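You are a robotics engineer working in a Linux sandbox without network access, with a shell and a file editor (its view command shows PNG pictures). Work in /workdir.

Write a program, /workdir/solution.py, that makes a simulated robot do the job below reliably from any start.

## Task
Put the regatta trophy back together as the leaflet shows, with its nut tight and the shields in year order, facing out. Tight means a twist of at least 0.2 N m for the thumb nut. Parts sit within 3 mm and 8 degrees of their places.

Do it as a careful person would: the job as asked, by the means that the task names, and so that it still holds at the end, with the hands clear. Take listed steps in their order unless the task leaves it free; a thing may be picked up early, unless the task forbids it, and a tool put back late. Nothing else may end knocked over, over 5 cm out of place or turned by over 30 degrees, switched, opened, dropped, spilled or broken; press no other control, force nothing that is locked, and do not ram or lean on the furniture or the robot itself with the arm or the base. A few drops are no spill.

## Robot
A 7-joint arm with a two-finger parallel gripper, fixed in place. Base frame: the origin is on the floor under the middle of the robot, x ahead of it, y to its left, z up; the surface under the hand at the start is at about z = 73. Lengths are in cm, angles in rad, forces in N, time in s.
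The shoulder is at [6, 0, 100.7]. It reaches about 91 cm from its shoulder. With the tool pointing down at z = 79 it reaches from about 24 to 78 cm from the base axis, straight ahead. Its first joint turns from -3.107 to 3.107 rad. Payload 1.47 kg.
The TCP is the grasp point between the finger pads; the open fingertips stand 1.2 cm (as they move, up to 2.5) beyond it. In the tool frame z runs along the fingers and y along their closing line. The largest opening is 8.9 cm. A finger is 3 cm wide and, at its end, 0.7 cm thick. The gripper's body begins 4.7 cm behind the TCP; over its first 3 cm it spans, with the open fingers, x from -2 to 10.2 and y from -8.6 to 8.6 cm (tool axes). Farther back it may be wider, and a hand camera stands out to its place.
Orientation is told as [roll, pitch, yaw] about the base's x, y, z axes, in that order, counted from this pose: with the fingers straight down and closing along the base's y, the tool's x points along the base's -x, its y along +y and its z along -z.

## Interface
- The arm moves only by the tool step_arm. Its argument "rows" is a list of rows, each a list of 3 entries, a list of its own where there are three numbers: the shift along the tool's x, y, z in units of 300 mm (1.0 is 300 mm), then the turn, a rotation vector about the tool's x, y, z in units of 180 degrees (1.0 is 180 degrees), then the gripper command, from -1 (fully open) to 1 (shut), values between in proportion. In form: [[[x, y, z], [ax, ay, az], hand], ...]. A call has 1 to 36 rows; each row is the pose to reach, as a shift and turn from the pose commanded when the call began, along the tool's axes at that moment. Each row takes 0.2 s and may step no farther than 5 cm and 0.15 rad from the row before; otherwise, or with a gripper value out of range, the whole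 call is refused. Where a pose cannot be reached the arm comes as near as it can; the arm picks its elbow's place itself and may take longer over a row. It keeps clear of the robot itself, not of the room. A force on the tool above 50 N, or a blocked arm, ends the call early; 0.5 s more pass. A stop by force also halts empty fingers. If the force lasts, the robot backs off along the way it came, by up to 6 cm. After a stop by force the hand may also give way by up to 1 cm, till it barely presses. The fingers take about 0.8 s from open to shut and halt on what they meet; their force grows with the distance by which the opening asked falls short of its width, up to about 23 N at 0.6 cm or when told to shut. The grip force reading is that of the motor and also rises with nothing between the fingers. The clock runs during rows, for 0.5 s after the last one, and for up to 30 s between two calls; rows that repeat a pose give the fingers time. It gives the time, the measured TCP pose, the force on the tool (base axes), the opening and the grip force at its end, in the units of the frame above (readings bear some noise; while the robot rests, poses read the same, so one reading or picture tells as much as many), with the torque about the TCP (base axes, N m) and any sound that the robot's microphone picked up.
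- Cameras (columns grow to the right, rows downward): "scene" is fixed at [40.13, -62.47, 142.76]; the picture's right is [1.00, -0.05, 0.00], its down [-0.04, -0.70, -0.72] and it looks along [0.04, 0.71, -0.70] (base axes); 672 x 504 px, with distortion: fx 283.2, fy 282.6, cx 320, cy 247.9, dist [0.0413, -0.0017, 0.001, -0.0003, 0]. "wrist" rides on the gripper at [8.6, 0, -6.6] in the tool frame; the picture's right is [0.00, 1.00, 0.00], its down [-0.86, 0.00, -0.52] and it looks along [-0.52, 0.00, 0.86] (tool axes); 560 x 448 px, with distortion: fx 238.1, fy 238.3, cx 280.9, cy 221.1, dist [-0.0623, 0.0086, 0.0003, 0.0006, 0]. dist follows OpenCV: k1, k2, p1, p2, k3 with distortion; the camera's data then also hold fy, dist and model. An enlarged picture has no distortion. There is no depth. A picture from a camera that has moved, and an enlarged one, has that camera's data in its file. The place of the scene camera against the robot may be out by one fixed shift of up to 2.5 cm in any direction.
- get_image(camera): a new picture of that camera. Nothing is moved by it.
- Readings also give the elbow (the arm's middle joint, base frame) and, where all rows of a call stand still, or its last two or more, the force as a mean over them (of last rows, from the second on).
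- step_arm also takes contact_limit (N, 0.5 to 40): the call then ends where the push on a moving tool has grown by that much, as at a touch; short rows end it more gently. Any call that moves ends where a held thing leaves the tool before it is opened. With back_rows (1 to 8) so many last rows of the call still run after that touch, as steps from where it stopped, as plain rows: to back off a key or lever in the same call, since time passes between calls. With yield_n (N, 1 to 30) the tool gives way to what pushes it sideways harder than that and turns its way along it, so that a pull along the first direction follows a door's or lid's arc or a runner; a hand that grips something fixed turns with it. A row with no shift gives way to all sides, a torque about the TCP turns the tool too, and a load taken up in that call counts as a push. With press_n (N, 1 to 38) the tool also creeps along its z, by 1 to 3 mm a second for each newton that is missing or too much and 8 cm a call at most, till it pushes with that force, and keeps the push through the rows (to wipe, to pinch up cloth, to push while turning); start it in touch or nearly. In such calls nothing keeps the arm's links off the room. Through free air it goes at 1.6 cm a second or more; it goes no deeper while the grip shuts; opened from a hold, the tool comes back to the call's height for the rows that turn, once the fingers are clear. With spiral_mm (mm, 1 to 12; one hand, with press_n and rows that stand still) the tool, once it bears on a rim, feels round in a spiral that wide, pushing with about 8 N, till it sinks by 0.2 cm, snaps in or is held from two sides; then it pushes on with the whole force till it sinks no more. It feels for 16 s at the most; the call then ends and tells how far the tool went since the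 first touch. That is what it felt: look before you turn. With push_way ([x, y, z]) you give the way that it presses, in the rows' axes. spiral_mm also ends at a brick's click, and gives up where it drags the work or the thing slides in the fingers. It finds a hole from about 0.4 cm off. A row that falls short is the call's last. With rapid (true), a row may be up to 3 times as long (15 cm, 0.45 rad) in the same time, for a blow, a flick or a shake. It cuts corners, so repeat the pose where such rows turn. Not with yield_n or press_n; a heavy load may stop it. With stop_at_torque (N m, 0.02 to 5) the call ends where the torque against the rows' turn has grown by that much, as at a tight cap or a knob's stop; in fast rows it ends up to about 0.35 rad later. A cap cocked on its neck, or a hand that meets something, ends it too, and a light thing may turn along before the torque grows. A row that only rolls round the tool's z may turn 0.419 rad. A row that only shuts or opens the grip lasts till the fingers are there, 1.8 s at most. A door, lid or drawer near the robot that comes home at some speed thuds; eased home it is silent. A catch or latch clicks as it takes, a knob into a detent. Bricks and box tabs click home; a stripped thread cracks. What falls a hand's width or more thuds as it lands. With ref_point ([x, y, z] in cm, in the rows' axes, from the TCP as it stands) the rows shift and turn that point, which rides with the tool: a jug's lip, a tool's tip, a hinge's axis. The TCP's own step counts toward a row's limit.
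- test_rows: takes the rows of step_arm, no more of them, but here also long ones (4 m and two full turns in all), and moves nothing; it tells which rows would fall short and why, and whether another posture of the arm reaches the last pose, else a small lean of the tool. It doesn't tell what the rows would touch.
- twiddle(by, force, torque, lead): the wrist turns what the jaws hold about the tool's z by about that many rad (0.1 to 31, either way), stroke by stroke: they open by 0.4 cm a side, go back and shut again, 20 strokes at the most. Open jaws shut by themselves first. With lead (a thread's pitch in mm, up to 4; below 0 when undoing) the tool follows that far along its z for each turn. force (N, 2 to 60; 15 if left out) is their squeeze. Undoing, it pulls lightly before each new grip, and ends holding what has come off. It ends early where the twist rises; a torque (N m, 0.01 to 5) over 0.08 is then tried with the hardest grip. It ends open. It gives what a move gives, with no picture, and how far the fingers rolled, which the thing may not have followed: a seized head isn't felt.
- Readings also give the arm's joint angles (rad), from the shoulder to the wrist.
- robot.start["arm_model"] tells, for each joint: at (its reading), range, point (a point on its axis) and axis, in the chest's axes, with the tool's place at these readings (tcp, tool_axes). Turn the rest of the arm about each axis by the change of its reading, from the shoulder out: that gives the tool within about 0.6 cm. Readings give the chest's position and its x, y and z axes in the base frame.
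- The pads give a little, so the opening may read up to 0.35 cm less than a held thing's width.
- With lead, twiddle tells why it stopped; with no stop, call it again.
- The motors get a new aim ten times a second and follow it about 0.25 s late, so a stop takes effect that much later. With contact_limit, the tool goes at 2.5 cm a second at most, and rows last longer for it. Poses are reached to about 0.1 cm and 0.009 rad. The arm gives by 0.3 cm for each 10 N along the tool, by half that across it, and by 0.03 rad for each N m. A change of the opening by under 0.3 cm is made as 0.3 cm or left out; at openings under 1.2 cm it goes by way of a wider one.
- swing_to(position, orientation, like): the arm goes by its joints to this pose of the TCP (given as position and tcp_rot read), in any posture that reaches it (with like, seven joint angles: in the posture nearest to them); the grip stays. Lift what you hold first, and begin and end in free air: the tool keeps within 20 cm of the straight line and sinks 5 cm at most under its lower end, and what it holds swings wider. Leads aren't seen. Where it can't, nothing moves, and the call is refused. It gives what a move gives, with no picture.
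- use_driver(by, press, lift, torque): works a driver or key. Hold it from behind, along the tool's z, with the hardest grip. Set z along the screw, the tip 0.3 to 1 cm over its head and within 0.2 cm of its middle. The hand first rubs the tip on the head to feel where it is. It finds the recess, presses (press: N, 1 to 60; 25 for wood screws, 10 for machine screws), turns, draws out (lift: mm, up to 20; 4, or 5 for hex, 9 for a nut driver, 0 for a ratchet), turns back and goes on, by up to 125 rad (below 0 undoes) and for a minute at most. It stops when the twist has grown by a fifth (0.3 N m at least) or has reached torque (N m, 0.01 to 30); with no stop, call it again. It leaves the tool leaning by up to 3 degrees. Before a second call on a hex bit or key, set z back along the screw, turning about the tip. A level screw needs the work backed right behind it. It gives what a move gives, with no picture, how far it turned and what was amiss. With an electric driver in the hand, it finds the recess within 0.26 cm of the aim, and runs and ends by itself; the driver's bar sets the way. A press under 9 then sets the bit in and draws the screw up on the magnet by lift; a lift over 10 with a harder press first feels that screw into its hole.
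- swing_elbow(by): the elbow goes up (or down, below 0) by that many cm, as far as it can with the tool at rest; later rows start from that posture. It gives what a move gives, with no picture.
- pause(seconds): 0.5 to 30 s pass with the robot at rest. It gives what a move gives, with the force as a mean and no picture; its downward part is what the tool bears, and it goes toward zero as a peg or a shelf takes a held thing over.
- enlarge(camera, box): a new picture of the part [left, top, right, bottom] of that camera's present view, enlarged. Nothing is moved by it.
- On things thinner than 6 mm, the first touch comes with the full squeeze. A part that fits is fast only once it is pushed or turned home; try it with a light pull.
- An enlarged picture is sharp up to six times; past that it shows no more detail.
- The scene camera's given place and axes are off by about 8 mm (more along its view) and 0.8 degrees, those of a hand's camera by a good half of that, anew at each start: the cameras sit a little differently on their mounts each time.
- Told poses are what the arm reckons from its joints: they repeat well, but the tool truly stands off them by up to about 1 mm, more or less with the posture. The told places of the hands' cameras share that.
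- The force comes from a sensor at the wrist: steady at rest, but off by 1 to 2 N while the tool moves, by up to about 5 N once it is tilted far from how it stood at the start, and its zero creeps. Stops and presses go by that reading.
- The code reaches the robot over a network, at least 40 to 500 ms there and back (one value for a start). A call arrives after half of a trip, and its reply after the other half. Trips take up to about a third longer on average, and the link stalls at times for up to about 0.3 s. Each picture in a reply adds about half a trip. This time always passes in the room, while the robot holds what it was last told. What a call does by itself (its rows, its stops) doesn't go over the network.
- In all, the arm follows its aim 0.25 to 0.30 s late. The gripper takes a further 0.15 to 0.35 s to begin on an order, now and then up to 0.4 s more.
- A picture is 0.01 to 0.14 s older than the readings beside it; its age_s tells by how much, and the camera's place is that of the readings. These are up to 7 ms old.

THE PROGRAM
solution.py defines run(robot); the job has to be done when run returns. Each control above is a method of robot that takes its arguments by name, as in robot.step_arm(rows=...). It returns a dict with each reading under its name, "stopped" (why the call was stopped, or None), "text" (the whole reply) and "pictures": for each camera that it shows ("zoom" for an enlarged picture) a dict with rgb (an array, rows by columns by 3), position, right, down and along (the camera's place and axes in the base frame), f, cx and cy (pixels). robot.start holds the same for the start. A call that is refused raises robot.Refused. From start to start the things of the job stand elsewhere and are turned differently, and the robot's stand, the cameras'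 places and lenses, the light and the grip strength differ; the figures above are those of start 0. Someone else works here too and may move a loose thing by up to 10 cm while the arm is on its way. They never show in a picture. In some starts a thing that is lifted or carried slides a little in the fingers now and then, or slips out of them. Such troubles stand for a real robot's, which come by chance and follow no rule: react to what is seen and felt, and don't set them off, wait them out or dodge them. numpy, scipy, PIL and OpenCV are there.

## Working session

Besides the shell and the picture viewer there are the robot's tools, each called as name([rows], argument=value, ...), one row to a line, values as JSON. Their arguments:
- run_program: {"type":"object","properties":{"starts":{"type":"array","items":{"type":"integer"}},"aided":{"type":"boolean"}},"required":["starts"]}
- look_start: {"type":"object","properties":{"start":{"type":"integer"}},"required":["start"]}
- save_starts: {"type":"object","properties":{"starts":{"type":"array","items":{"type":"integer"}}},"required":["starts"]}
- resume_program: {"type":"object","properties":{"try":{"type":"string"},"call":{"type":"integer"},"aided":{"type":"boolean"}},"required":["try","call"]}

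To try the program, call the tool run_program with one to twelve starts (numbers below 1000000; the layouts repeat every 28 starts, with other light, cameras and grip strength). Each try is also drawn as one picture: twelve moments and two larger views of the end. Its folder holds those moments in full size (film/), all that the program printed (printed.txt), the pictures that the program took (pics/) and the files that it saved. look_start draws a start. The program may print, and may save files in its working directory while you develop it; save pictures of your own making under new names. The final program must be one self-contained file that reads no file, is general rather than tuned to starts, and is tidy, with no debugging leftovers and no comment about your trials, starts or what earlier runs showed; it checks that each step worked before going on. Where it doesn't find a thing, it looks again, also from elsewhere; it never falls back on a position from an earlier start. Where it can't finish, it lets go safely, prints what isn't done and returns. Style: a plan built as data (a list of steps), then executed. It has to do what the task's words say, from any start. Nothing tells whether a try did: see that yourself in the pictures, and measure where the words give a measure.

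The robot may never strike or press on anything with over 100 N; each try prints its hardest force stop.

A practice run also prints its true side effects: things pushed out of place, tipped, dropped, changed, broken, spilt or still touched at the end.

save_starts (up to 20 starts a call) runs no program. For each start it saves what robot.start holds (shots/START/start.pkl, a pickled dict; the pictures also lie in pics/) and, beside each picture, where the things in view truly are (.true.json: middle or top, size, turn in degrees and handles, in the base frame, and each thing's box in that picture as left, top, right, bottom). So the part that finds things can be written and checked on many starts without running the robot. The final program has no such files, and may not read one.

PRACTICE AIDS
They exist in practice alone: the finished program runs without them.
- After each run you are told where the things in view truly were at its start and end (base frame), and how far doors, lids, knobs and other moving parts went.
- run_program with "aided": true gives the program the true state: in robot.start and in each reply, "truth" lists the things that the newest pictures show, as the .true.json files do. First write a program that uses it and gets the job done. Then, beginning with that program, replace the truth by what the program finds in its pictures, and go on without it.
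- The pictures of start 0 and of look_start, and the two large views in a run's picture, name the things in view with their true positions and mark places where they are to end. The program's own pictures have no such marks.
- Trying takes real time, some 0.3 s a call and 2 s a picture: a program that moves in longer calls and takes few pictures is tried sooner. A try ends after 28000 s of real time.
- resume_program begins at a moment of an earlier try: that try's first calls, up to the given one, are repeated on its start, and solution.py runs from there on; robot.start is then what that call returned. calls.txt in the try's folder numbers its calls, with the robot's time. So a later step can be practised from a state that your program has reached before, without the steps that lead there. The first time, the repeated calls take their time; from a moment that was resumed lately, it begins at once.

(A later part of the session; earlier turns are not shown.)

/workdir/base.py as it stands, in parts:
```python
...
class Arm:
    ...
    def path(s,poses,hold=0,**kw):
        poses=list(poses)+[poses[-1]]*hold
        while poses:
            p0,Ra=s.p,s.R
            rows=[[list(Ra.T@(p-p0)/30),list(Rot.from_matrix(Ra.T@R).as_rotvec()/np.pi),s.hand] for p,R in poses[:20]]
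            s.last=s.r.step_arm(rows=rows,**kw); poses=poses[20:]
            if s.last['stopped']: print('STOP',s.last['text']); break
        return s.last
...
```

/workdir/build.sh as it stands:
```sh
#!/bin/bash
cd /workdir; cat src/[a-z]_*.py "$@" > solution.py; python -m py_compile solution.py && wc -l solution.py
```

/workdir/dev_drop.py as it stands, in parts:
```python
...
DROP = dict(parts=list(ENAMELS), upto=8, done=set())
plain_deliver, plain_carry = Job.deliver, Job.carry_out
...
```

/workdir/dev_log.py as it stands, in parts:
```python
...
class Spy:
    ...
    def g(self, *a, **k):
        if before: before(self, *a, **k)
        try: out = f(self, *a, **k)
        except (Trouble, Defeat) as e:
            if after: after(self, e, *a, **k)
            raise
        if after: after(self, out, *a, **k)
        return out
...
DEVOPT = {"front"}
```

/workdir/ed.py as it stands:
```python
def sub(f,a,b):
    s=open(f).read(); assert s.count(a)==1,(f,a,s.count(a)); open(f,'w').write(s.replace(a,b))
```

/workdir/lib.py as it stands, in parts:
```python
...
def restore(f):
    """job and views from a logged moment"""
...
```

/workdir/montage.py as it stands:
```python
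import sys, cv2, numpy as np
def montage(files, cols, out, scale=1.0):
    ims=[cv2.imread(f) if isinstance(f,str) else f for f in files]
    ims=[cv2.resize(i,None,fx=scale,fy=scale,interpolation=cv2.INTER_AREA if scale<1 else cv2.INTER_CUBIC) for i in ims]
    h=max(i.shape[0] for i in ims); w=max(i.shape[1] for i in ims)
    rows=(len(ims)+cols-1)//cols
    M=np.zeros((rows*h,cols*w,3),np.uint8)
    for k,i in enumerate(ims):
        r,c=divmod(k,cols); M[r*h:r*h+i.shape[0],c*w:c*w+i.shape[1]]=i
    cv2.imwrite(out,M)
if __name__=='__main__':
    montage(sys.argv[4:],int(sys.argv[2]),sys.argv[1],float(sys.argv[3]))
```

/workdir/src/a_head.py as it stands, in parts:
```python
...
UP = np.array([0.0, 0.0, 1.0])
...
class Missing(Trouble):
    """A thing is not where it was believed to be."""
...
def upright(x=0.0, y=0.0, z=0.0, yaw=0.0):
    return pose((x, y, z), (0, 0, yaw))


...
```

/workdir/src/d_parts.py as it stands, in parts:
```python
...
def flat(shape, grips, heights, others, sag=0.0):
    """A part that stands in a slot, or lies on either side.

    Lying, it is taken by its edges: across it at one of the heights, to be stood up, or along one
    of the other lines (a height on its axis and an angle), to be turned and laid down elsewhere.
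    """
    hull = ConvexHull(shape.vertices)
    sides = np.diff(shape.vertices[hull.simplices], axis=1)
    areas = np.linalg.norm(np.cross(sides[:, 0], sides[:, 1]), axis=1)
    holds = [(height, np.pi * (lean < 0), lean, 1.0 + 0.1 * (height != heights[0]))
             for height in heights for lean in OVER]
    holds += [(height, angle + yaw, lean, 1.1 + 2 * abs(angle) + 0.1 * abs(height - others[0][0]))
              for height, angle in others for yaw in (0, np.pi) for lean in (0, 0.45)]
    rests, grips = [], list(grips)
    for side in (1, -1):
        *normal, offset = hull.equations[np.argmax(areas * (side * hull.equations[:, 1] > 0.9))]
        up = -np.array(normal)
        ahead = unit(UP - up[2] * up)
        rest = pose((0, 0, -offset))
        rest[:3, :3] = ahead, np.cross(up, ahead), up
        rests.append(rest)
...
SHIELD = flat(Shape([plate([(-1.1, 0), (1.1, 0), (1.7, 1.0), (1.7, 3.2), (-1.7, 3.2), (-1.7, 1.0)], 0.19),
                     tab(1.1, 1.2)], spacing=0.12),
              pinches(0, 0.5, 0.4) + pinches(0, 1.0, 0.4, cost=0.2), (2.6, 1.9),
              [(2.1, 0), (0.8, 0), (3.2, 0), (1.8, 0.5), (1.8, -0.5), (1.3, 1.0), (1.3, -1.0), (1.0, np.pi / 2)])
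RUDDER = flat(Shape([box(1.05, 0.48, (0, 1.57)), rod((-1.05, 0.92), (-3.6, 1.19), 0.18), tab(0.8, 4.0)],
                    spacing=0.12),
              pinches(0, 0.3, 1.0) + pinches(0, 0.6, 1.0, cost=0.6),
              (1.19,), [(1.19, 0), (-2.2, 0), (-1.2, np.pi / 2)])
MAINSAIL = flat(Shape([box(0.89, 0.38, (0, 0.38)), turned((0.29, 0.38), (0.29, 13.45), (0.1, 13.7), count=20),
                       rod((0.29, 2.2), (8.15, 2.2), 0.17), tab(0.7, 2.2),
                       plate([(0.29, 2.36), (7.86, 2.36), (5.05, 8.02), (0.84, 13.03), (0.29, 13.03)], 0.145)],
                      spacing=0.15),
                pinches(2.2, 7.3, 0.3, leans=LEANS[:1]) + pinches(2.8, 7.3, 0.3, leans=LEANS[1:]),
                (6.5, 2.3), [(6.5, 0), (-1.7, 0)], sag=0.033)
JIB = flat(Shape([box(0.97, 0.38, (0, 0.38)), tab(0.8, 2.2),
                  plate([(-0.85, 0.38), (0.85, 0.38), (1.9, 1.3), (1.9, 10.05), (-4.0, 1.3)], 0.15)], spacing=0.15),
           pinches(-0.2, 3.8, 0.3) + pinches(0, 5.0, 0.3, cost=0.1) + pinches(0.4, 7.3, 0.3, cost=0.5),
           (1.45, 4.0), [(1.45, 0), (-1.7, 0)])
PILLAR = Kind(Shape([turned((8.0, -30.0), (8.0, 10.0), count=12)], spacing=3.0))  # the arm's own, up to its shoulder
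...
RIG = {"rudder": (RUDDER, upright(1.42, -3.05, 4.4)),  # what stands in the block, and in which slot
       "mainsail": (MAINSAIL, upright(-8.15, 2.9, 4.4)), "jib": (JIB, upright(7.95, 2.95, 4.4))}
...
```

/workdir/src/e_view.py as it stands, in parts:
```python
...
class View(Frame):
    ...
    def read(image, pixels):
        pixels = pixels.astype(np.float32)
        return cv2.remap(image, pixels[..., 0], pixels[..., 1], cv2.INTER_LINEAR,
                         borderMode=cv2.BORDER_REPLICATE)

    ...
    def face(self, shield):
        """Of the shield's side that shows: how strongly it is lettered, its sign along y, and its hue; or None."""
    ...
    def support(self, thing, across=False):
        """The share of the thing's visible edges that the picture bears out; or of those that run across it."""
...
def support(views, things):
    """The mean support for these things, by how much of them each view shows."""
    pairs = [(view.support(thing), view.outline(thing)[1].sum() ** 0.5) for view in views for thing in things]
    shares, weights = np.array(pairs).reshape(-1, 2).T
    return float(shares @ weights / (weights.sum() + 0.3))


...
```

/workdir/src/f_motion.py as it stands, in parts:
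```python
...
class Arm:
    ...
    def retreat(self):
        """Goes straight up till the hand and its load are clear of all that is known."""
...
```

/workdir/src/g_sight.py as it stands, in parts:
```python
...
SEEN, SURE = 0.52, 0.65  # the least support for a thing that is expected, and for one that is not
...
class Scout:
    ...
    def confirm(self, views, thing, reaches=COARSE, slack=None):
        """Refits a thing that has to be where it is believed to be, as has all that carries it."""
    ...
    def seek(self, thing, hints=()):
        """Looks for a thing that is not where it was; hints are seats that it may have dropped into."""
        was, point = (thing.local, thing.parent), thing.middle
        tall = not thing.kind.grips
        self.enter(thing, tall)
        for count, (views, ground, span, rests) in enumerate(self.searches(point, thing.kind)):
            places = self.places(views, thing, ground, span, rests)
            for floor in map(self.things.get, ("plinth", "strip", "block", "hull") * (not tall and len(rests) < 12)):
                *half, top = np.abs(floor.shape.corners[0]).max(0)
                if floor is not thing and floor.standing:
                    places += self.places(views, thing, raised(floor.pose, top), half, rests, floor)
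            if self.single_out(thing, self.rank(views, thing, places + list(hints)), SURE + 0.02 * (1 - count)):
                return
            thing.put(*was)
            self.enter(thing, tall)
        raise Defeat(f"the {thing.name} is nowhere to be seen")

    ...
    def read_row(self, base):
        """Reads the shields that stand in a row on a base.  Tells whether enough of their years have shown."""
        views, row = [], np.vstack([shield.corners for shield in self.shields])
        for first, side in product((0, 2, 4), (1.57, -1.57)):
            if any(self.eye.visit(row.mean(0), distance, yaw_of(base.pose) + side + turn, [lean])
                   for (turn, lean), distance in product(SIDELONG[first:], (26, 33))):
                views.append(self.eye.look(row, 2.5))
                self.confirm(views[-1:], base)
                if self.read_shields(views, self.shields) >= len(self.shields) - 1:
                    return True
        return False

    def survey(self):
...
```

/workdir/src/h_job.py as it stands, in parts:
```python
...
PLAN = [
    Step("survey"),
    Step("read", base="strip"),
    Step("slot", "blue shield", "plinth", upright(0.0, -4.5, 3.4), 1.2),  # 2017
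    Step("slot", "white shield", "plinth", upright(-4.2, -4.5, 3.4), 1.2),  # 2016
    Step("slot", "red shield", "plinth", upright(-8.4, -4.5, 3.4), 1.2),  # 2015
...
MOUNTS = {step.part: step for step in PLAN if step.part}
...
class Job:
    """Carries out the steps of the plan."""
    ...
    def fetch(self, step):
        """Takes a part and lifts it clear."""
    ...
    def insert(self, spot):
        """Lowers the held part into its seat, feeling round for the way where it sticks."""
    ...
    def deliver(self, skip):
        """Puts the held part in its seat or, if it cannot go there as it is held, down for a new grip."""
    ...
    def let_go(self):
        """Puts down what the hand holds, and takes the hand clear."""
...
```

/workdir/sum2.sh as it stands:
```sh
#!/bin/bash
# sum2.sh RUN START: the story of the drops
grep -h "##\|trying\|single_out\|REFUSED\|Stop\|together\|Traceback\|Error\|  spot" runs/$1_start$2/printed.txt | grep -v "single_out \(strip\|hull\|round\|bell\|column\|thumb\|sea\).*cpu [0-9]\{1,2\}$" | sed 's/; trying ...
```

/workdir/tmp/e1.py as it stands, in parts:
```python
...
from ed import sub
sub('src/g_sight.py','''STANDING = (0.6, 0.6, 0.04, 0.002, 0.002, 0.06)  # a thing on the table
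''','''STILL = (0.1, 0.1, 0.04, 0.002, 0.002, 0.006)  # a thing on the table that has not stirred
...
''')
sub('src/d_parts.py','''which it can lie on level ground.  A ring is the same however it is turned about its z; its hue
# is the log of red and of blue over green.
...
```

run_program(starts=[25,14,2,8], aided=true)

```text
start 25: the program ran to its end; ended at 3678 s after 1753 calls; force stops 1, the hardest at 50 N; side effects: none; picture: runs/028_start25/film.png
truly, at the start (base frame, cm): trophy plinth middle [37.3, 43.6, 80.2], turned -49.0 degrees; round tier middle [14.5, 56.3, 73.9], turned 127.0 degrees; bell foot middle [2.3, 70.3, 73.8], turned -47.0 degrees; column middle [15.6, 65.4, 74.3], turned -6.0 degrees; sea disc middle [22.4, 39.3, 73.6], turned -105.0 degrees; boat hull middle [9.8, 48.5, 74.3], turned -51.0 degrees; mainsail middle [55.9, 30.1, 83.0], turned -67.0 degrees; jib sail middle [60.2, 19.9, 81.3], turned -67.0 degrees; rudder middle [52.1, 23.7, 76.2], turned -67.0 degrees; year shield middle [46.0, 15.1, 76.0], turned -44.0 degrees; year shield middle [33.9, 26.7, 76.0], turned -44.0 degrees; year shield middle [50.1, 11.2, 76.0], turned -44.0 degrees; year shield middle [42.0, 19.0, 76.0], turned -44.0 degrees; year shield middle [38.0, 22.9, 76.0], turned -44.0 degrees; thumb nut middle [17.6, 72.2, 73.7], turned -76.0 degrees; sail block middle [54.8, 25.1, 75.2], turned -67.0 degrees
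truly, at the end (base frame, cm): trophy plinth middle [37.2, 43.6, 80.2], turned -49.0 degrees; round tier middle [14.5, 56.3, 73.9], turned 127.0 degrees; bell foot middle [2.3, 70.3, 73.8], turned -47.0 degrees; column middle [15.6, 65.4, 74.3], turned -6.0 degrees; sea disc middle [22.4, 39.3, 73.6], turned -105.0 degrees; boat hull middle [9.8, 48.5, 74.3], turned -51.0 degrees; mainsail middle [55.9, 30.1, 83.0], turned -67.0 degrees; jib sail middle [60.2, 19.9, 81.3], turned -67.0 degrees; rudder middle [52.1, 23.7, 76.2], turned -67.0 degrees; year shield middle [28.3, 47.0, 77.4], turned -50.0 degrees; year shield middle [35.2, 63.0, 73.2], turned -133.0 degrees; year shield middle [33.7, 40.5, 77.4], turned -49.0 degrees; year shield middle [36.6, 37.5, 77.4], turned -50.0 degrees; year shield middle [39.1, 34.2, 77.4], turned -50.0 degrees; thumb nut middle [17.6, 72.2, 73.7], turned -76.0 degrees; shield strip middle [42.0, 19.0, 74.0], turned -44.0 degrees

start 14: the program ran to its end; ended at 2040 s after 1119 calls; force stops 0; side effects: none; picture: runs/028_start14/film.png
truly, at the start (base frame, cm): trophy plinth middle [38.7, 37.4, 80.2], turned -45.0 degrees; round tier middle [14.0, 34.2, 73.9], turned -10.0 degrees; bell foot middle [22.0, 73.3, 73.8], turned -94.0 degrees; column middle [6.6, 68.5, 74.3], turned -29.0 degrees; sea disc middle [21.9, 58.2, 73.6], turned 7.0 degrees; boat hull middle [4.4, 47.1, 74.3], turned 129.0 degrees; mainsail middle [57.7, 27.0, 83.0], turned -33.0 degrees; jib sail middle [67.0, 20.9, 81.3], turned -33.0 degrees; rudder middle [58.1, 19.5, 76.2], turned -33.0 degrees; year shield middle [33.9, 16.9, 76.0], turned -41.0 degrees; year shield middle [21.2, 27.9, 76.0], turned -41.0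 degrees; year shield middle [38.2, 13.3, 76.0], turned -41.0 degrees; year shield middle [29.7, 20.6, 76.0], turned -41.0 degrees; year shield middle [25.4, 24.2, 76.0], turned -41.0 degrees; thumb nut middle [25.4, 49.3, 73.7], turned -42.0 degrees; leaflet middle [52.0, 54.8, 86.3], turned -45.0 degrees
truly, at the end (base frame, cm): trophy plinth middle [38.7, 37.2, 80.2], turned -43.0 degrees; round tier middle [14.0, 34.2, 73.9], turned -10.0 degrees; bell foot middle [22.0, 73.3, 73.8], turned -94.0 degrees; column middle [6.6, 68.5, 74.3], turned -29.0 degrees; sea disc middle [21.9, 58.2, 73.6], turned 7.0 degrees; boat hull middle [4.4, 47.1, 74.3], turned 129.0 degrees; mainsail middle [57.7, 27.0, 83.0], turned -33.0 degrees; jib sail middle [67.0, 20.9, 81.3], turned -33.0 degrees; rudder middle [58.1, 19.5, 76.2], turned -33.0 degrees; year shield middle [29.5, 39.7, 77.4], turned -44.0 degrees; year shield middle [32.5, 36.7, 77.4], turned -43.0 degrees; year shield middle [34.5, 32.6, 75.1], turned -43.0 degrees; year shield middle [38.7, 31.1, 77.4], turned -43.0 degrees; year shield middle [41.7, 28.2, 77.4], turned -43.0 degrees; thumb nut middle [25.4, 49.3, 73.7], turned -42.0 degrees; shield strip middle [29.7, 20.6, 74.0], turned -42.0 degrees

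start 2: the program ran to its end; ended at 2003 s after 1007 calls; force stops 0; side effects: none; picture: runs/028_start2/film.png
truly, at the start (base frame, cm): trophy plinth middle [30.6, 49.8, 80.2], turned -52.0 degrees; round tier middle [19.7, 41.7, 73.9], turned -130.0 degrees; bell foot middle [18.2, 70.8, 73.8], turned -133.0 degrees; column middle [12.8, 74.7, 74.3], turned 106.0 degrees; sea disc middle [5.9, 65.6, 73.6], turned -174.0 degrees; boat hull middle [4.7, 51.1, 74.3], turned -59.0 degrees; mainsail middle [46.6, 32.6, 83.0], turned -55.0 degrees; jib sail middle [52.9, 23.5, 81.3], turned -55.0 degrees; rudder middle [44.2, 25.6, 76.2], turned -55.0 degrees; year shield middle [40.2, 18.2, 76.0], turned -45.0 degrees; year shield middle [28.3, 30.2, 76.0], turned -45.0 degrees; year shield middle [44.1, 14.3, 76.0], turned -45.0 degrees; year shield middle [36.2, 22.2, 76.0], turned -45.0 degrees; year shield middle [32.3, 26.2, 76.0], turned -45.0 degrees; thumb nut middle [13.0, 56.6, 73.7], turned -99.0 degrees; red lead middle [-13.2, 75.9, 73.3]
truly, at the end (base frame, cm): trophy plinth middle [30.6, 49.8, 80.2], turned -52.0 degrees; round tier middle [19.7, 41.7, 73.9], turned -130.0 degrees; bell foot middle [18.2, 70.8, 73.8], turned -133.0 degrees; column middle [12.8, 74.7, 74.3], turned 106.0 degrees; sea disc middle [5.9, 65.6, 73.6], turned -174.0 degrees; boat hull middle [4.7, 51.1, 74.3], turned -59.0 degrees; mainsail middle [46.6, 32.6, 83.0], turned -55.0 degrees; jib sail middle [52.9, 23.5, 81.3], turned -55.0 degrees; rudder middle [44.2, 25.6, 76.2], turned -55.0 degrees; year shield middle [21.9, 53.6, 77.4], turned -52.0 degrees; year shield middle [24.4, 50.2, 77.4], turned -52.0 degrees; year shield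 middle [27.1, 46.9, 77.4], turned -52.0 degrees; year shield middle [29.6, 43.7, 77.4], turned -51.0 degrees; year shield middle [32.4, 40.4, 77.4], turned -51.0 degrees; thumb nut middle [13.0, 56.6, 73.7], turned -99.0 degrees; leaflet middle [49.6, 60.6, 86.3], turned -47.0 degrees

start 8: the program ran to its end; ended at 2876 s after 1461 calls; force stops 0; side effects: none; picture: runs/028_start8/film.png
truly, at the start (base frame, cm): trophy plinth middle [63.4, 22.0, 80.2], turned -42.0 degrees; round tier middle [40.8, 28.0, 73.9], turned 115.0 degrees; bell foot middle [52.1, 40.8, 73.8], turned 137.0 degrees; column middle [47.9, 57.7, 74.3], turned -162.0 degrees; sea disc middle [27.6, 42.4, 73.6], turned -51.0 degrees; boat hull middle [31.4, 23.2, 74.3], turned -49.0 degrees; mainsail middle [76.8, 4.4, 83.0], turned -27.0 degrees; jib sail middle [86.6, -0.7, 81.3], turned -27.0 degrees; rudder middle [77.9, -3.0, 76.2], turned -27.0 degrees; year shield middle [60.5, -4.0, 76.0], turned -49.0 degrees; year shield middle [49.5, 8.6, 76.0], turned -49.0 degrees; year shield middle [64.2, -8.2, 76.0], turned -49.0 degrees; year shield middle [56.8, 0.2, 76.0], turned -49.0 degrees; year shield middle [53.2, 4.4, 76.0], turned -49.0 degrees; thumb nut middle [47.4, 20.2, 73.7], turned 161.0 degrees; shield strip middle [56.8, 0.2, 74.0], turned -49.0 degrees
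truly, at the end (base frame, cm): trophy plinth middle [63.4, 22.0, 80.2], turned -42.0 degrees; round tier middle [40.8, 28.0, 73.9], turned 115.0 degrees; bell foot middle [52.1, 40.8, 73.8], turned 137.0 degrees; column middle [47.9, 57.7, 74.3], turned -162.0 degrees; sea disc middle [27.6, 42.4, 73.6], turned -51.0 degrees; boat hull middle [31.4, 23.2, 74.3], turned -49.0 degrees; mainsail middle [76.8, 4.4, 83.0], turned -27.0 degrees; jib sail middle [86.6, -0.7, 81.3], turned -27.0 degrees; rudder middle [77.9, -3.0, 76.2], turned -27.0 degrees; year shield middle [66.7, 13.1, 77.4], turned -42.0 degrees; year shield middle [57.2, 21.4, 77.4], turned -42.0 degrees; year shield middle [60.5, 18.7, 77.4], turned -43.0 degrees; year shield middle [63.6, 15.9, 77.4], turned -42.0 degrees; year shield middle [63.3, 5.1, 73.2], turned -73.0 degrees; thumb nut middle [47.4, 20.2, 73.7], turned 161.0 degrees; shield strip middle [56.1, -0.8, 74.0], turned -46.0 degrees
```

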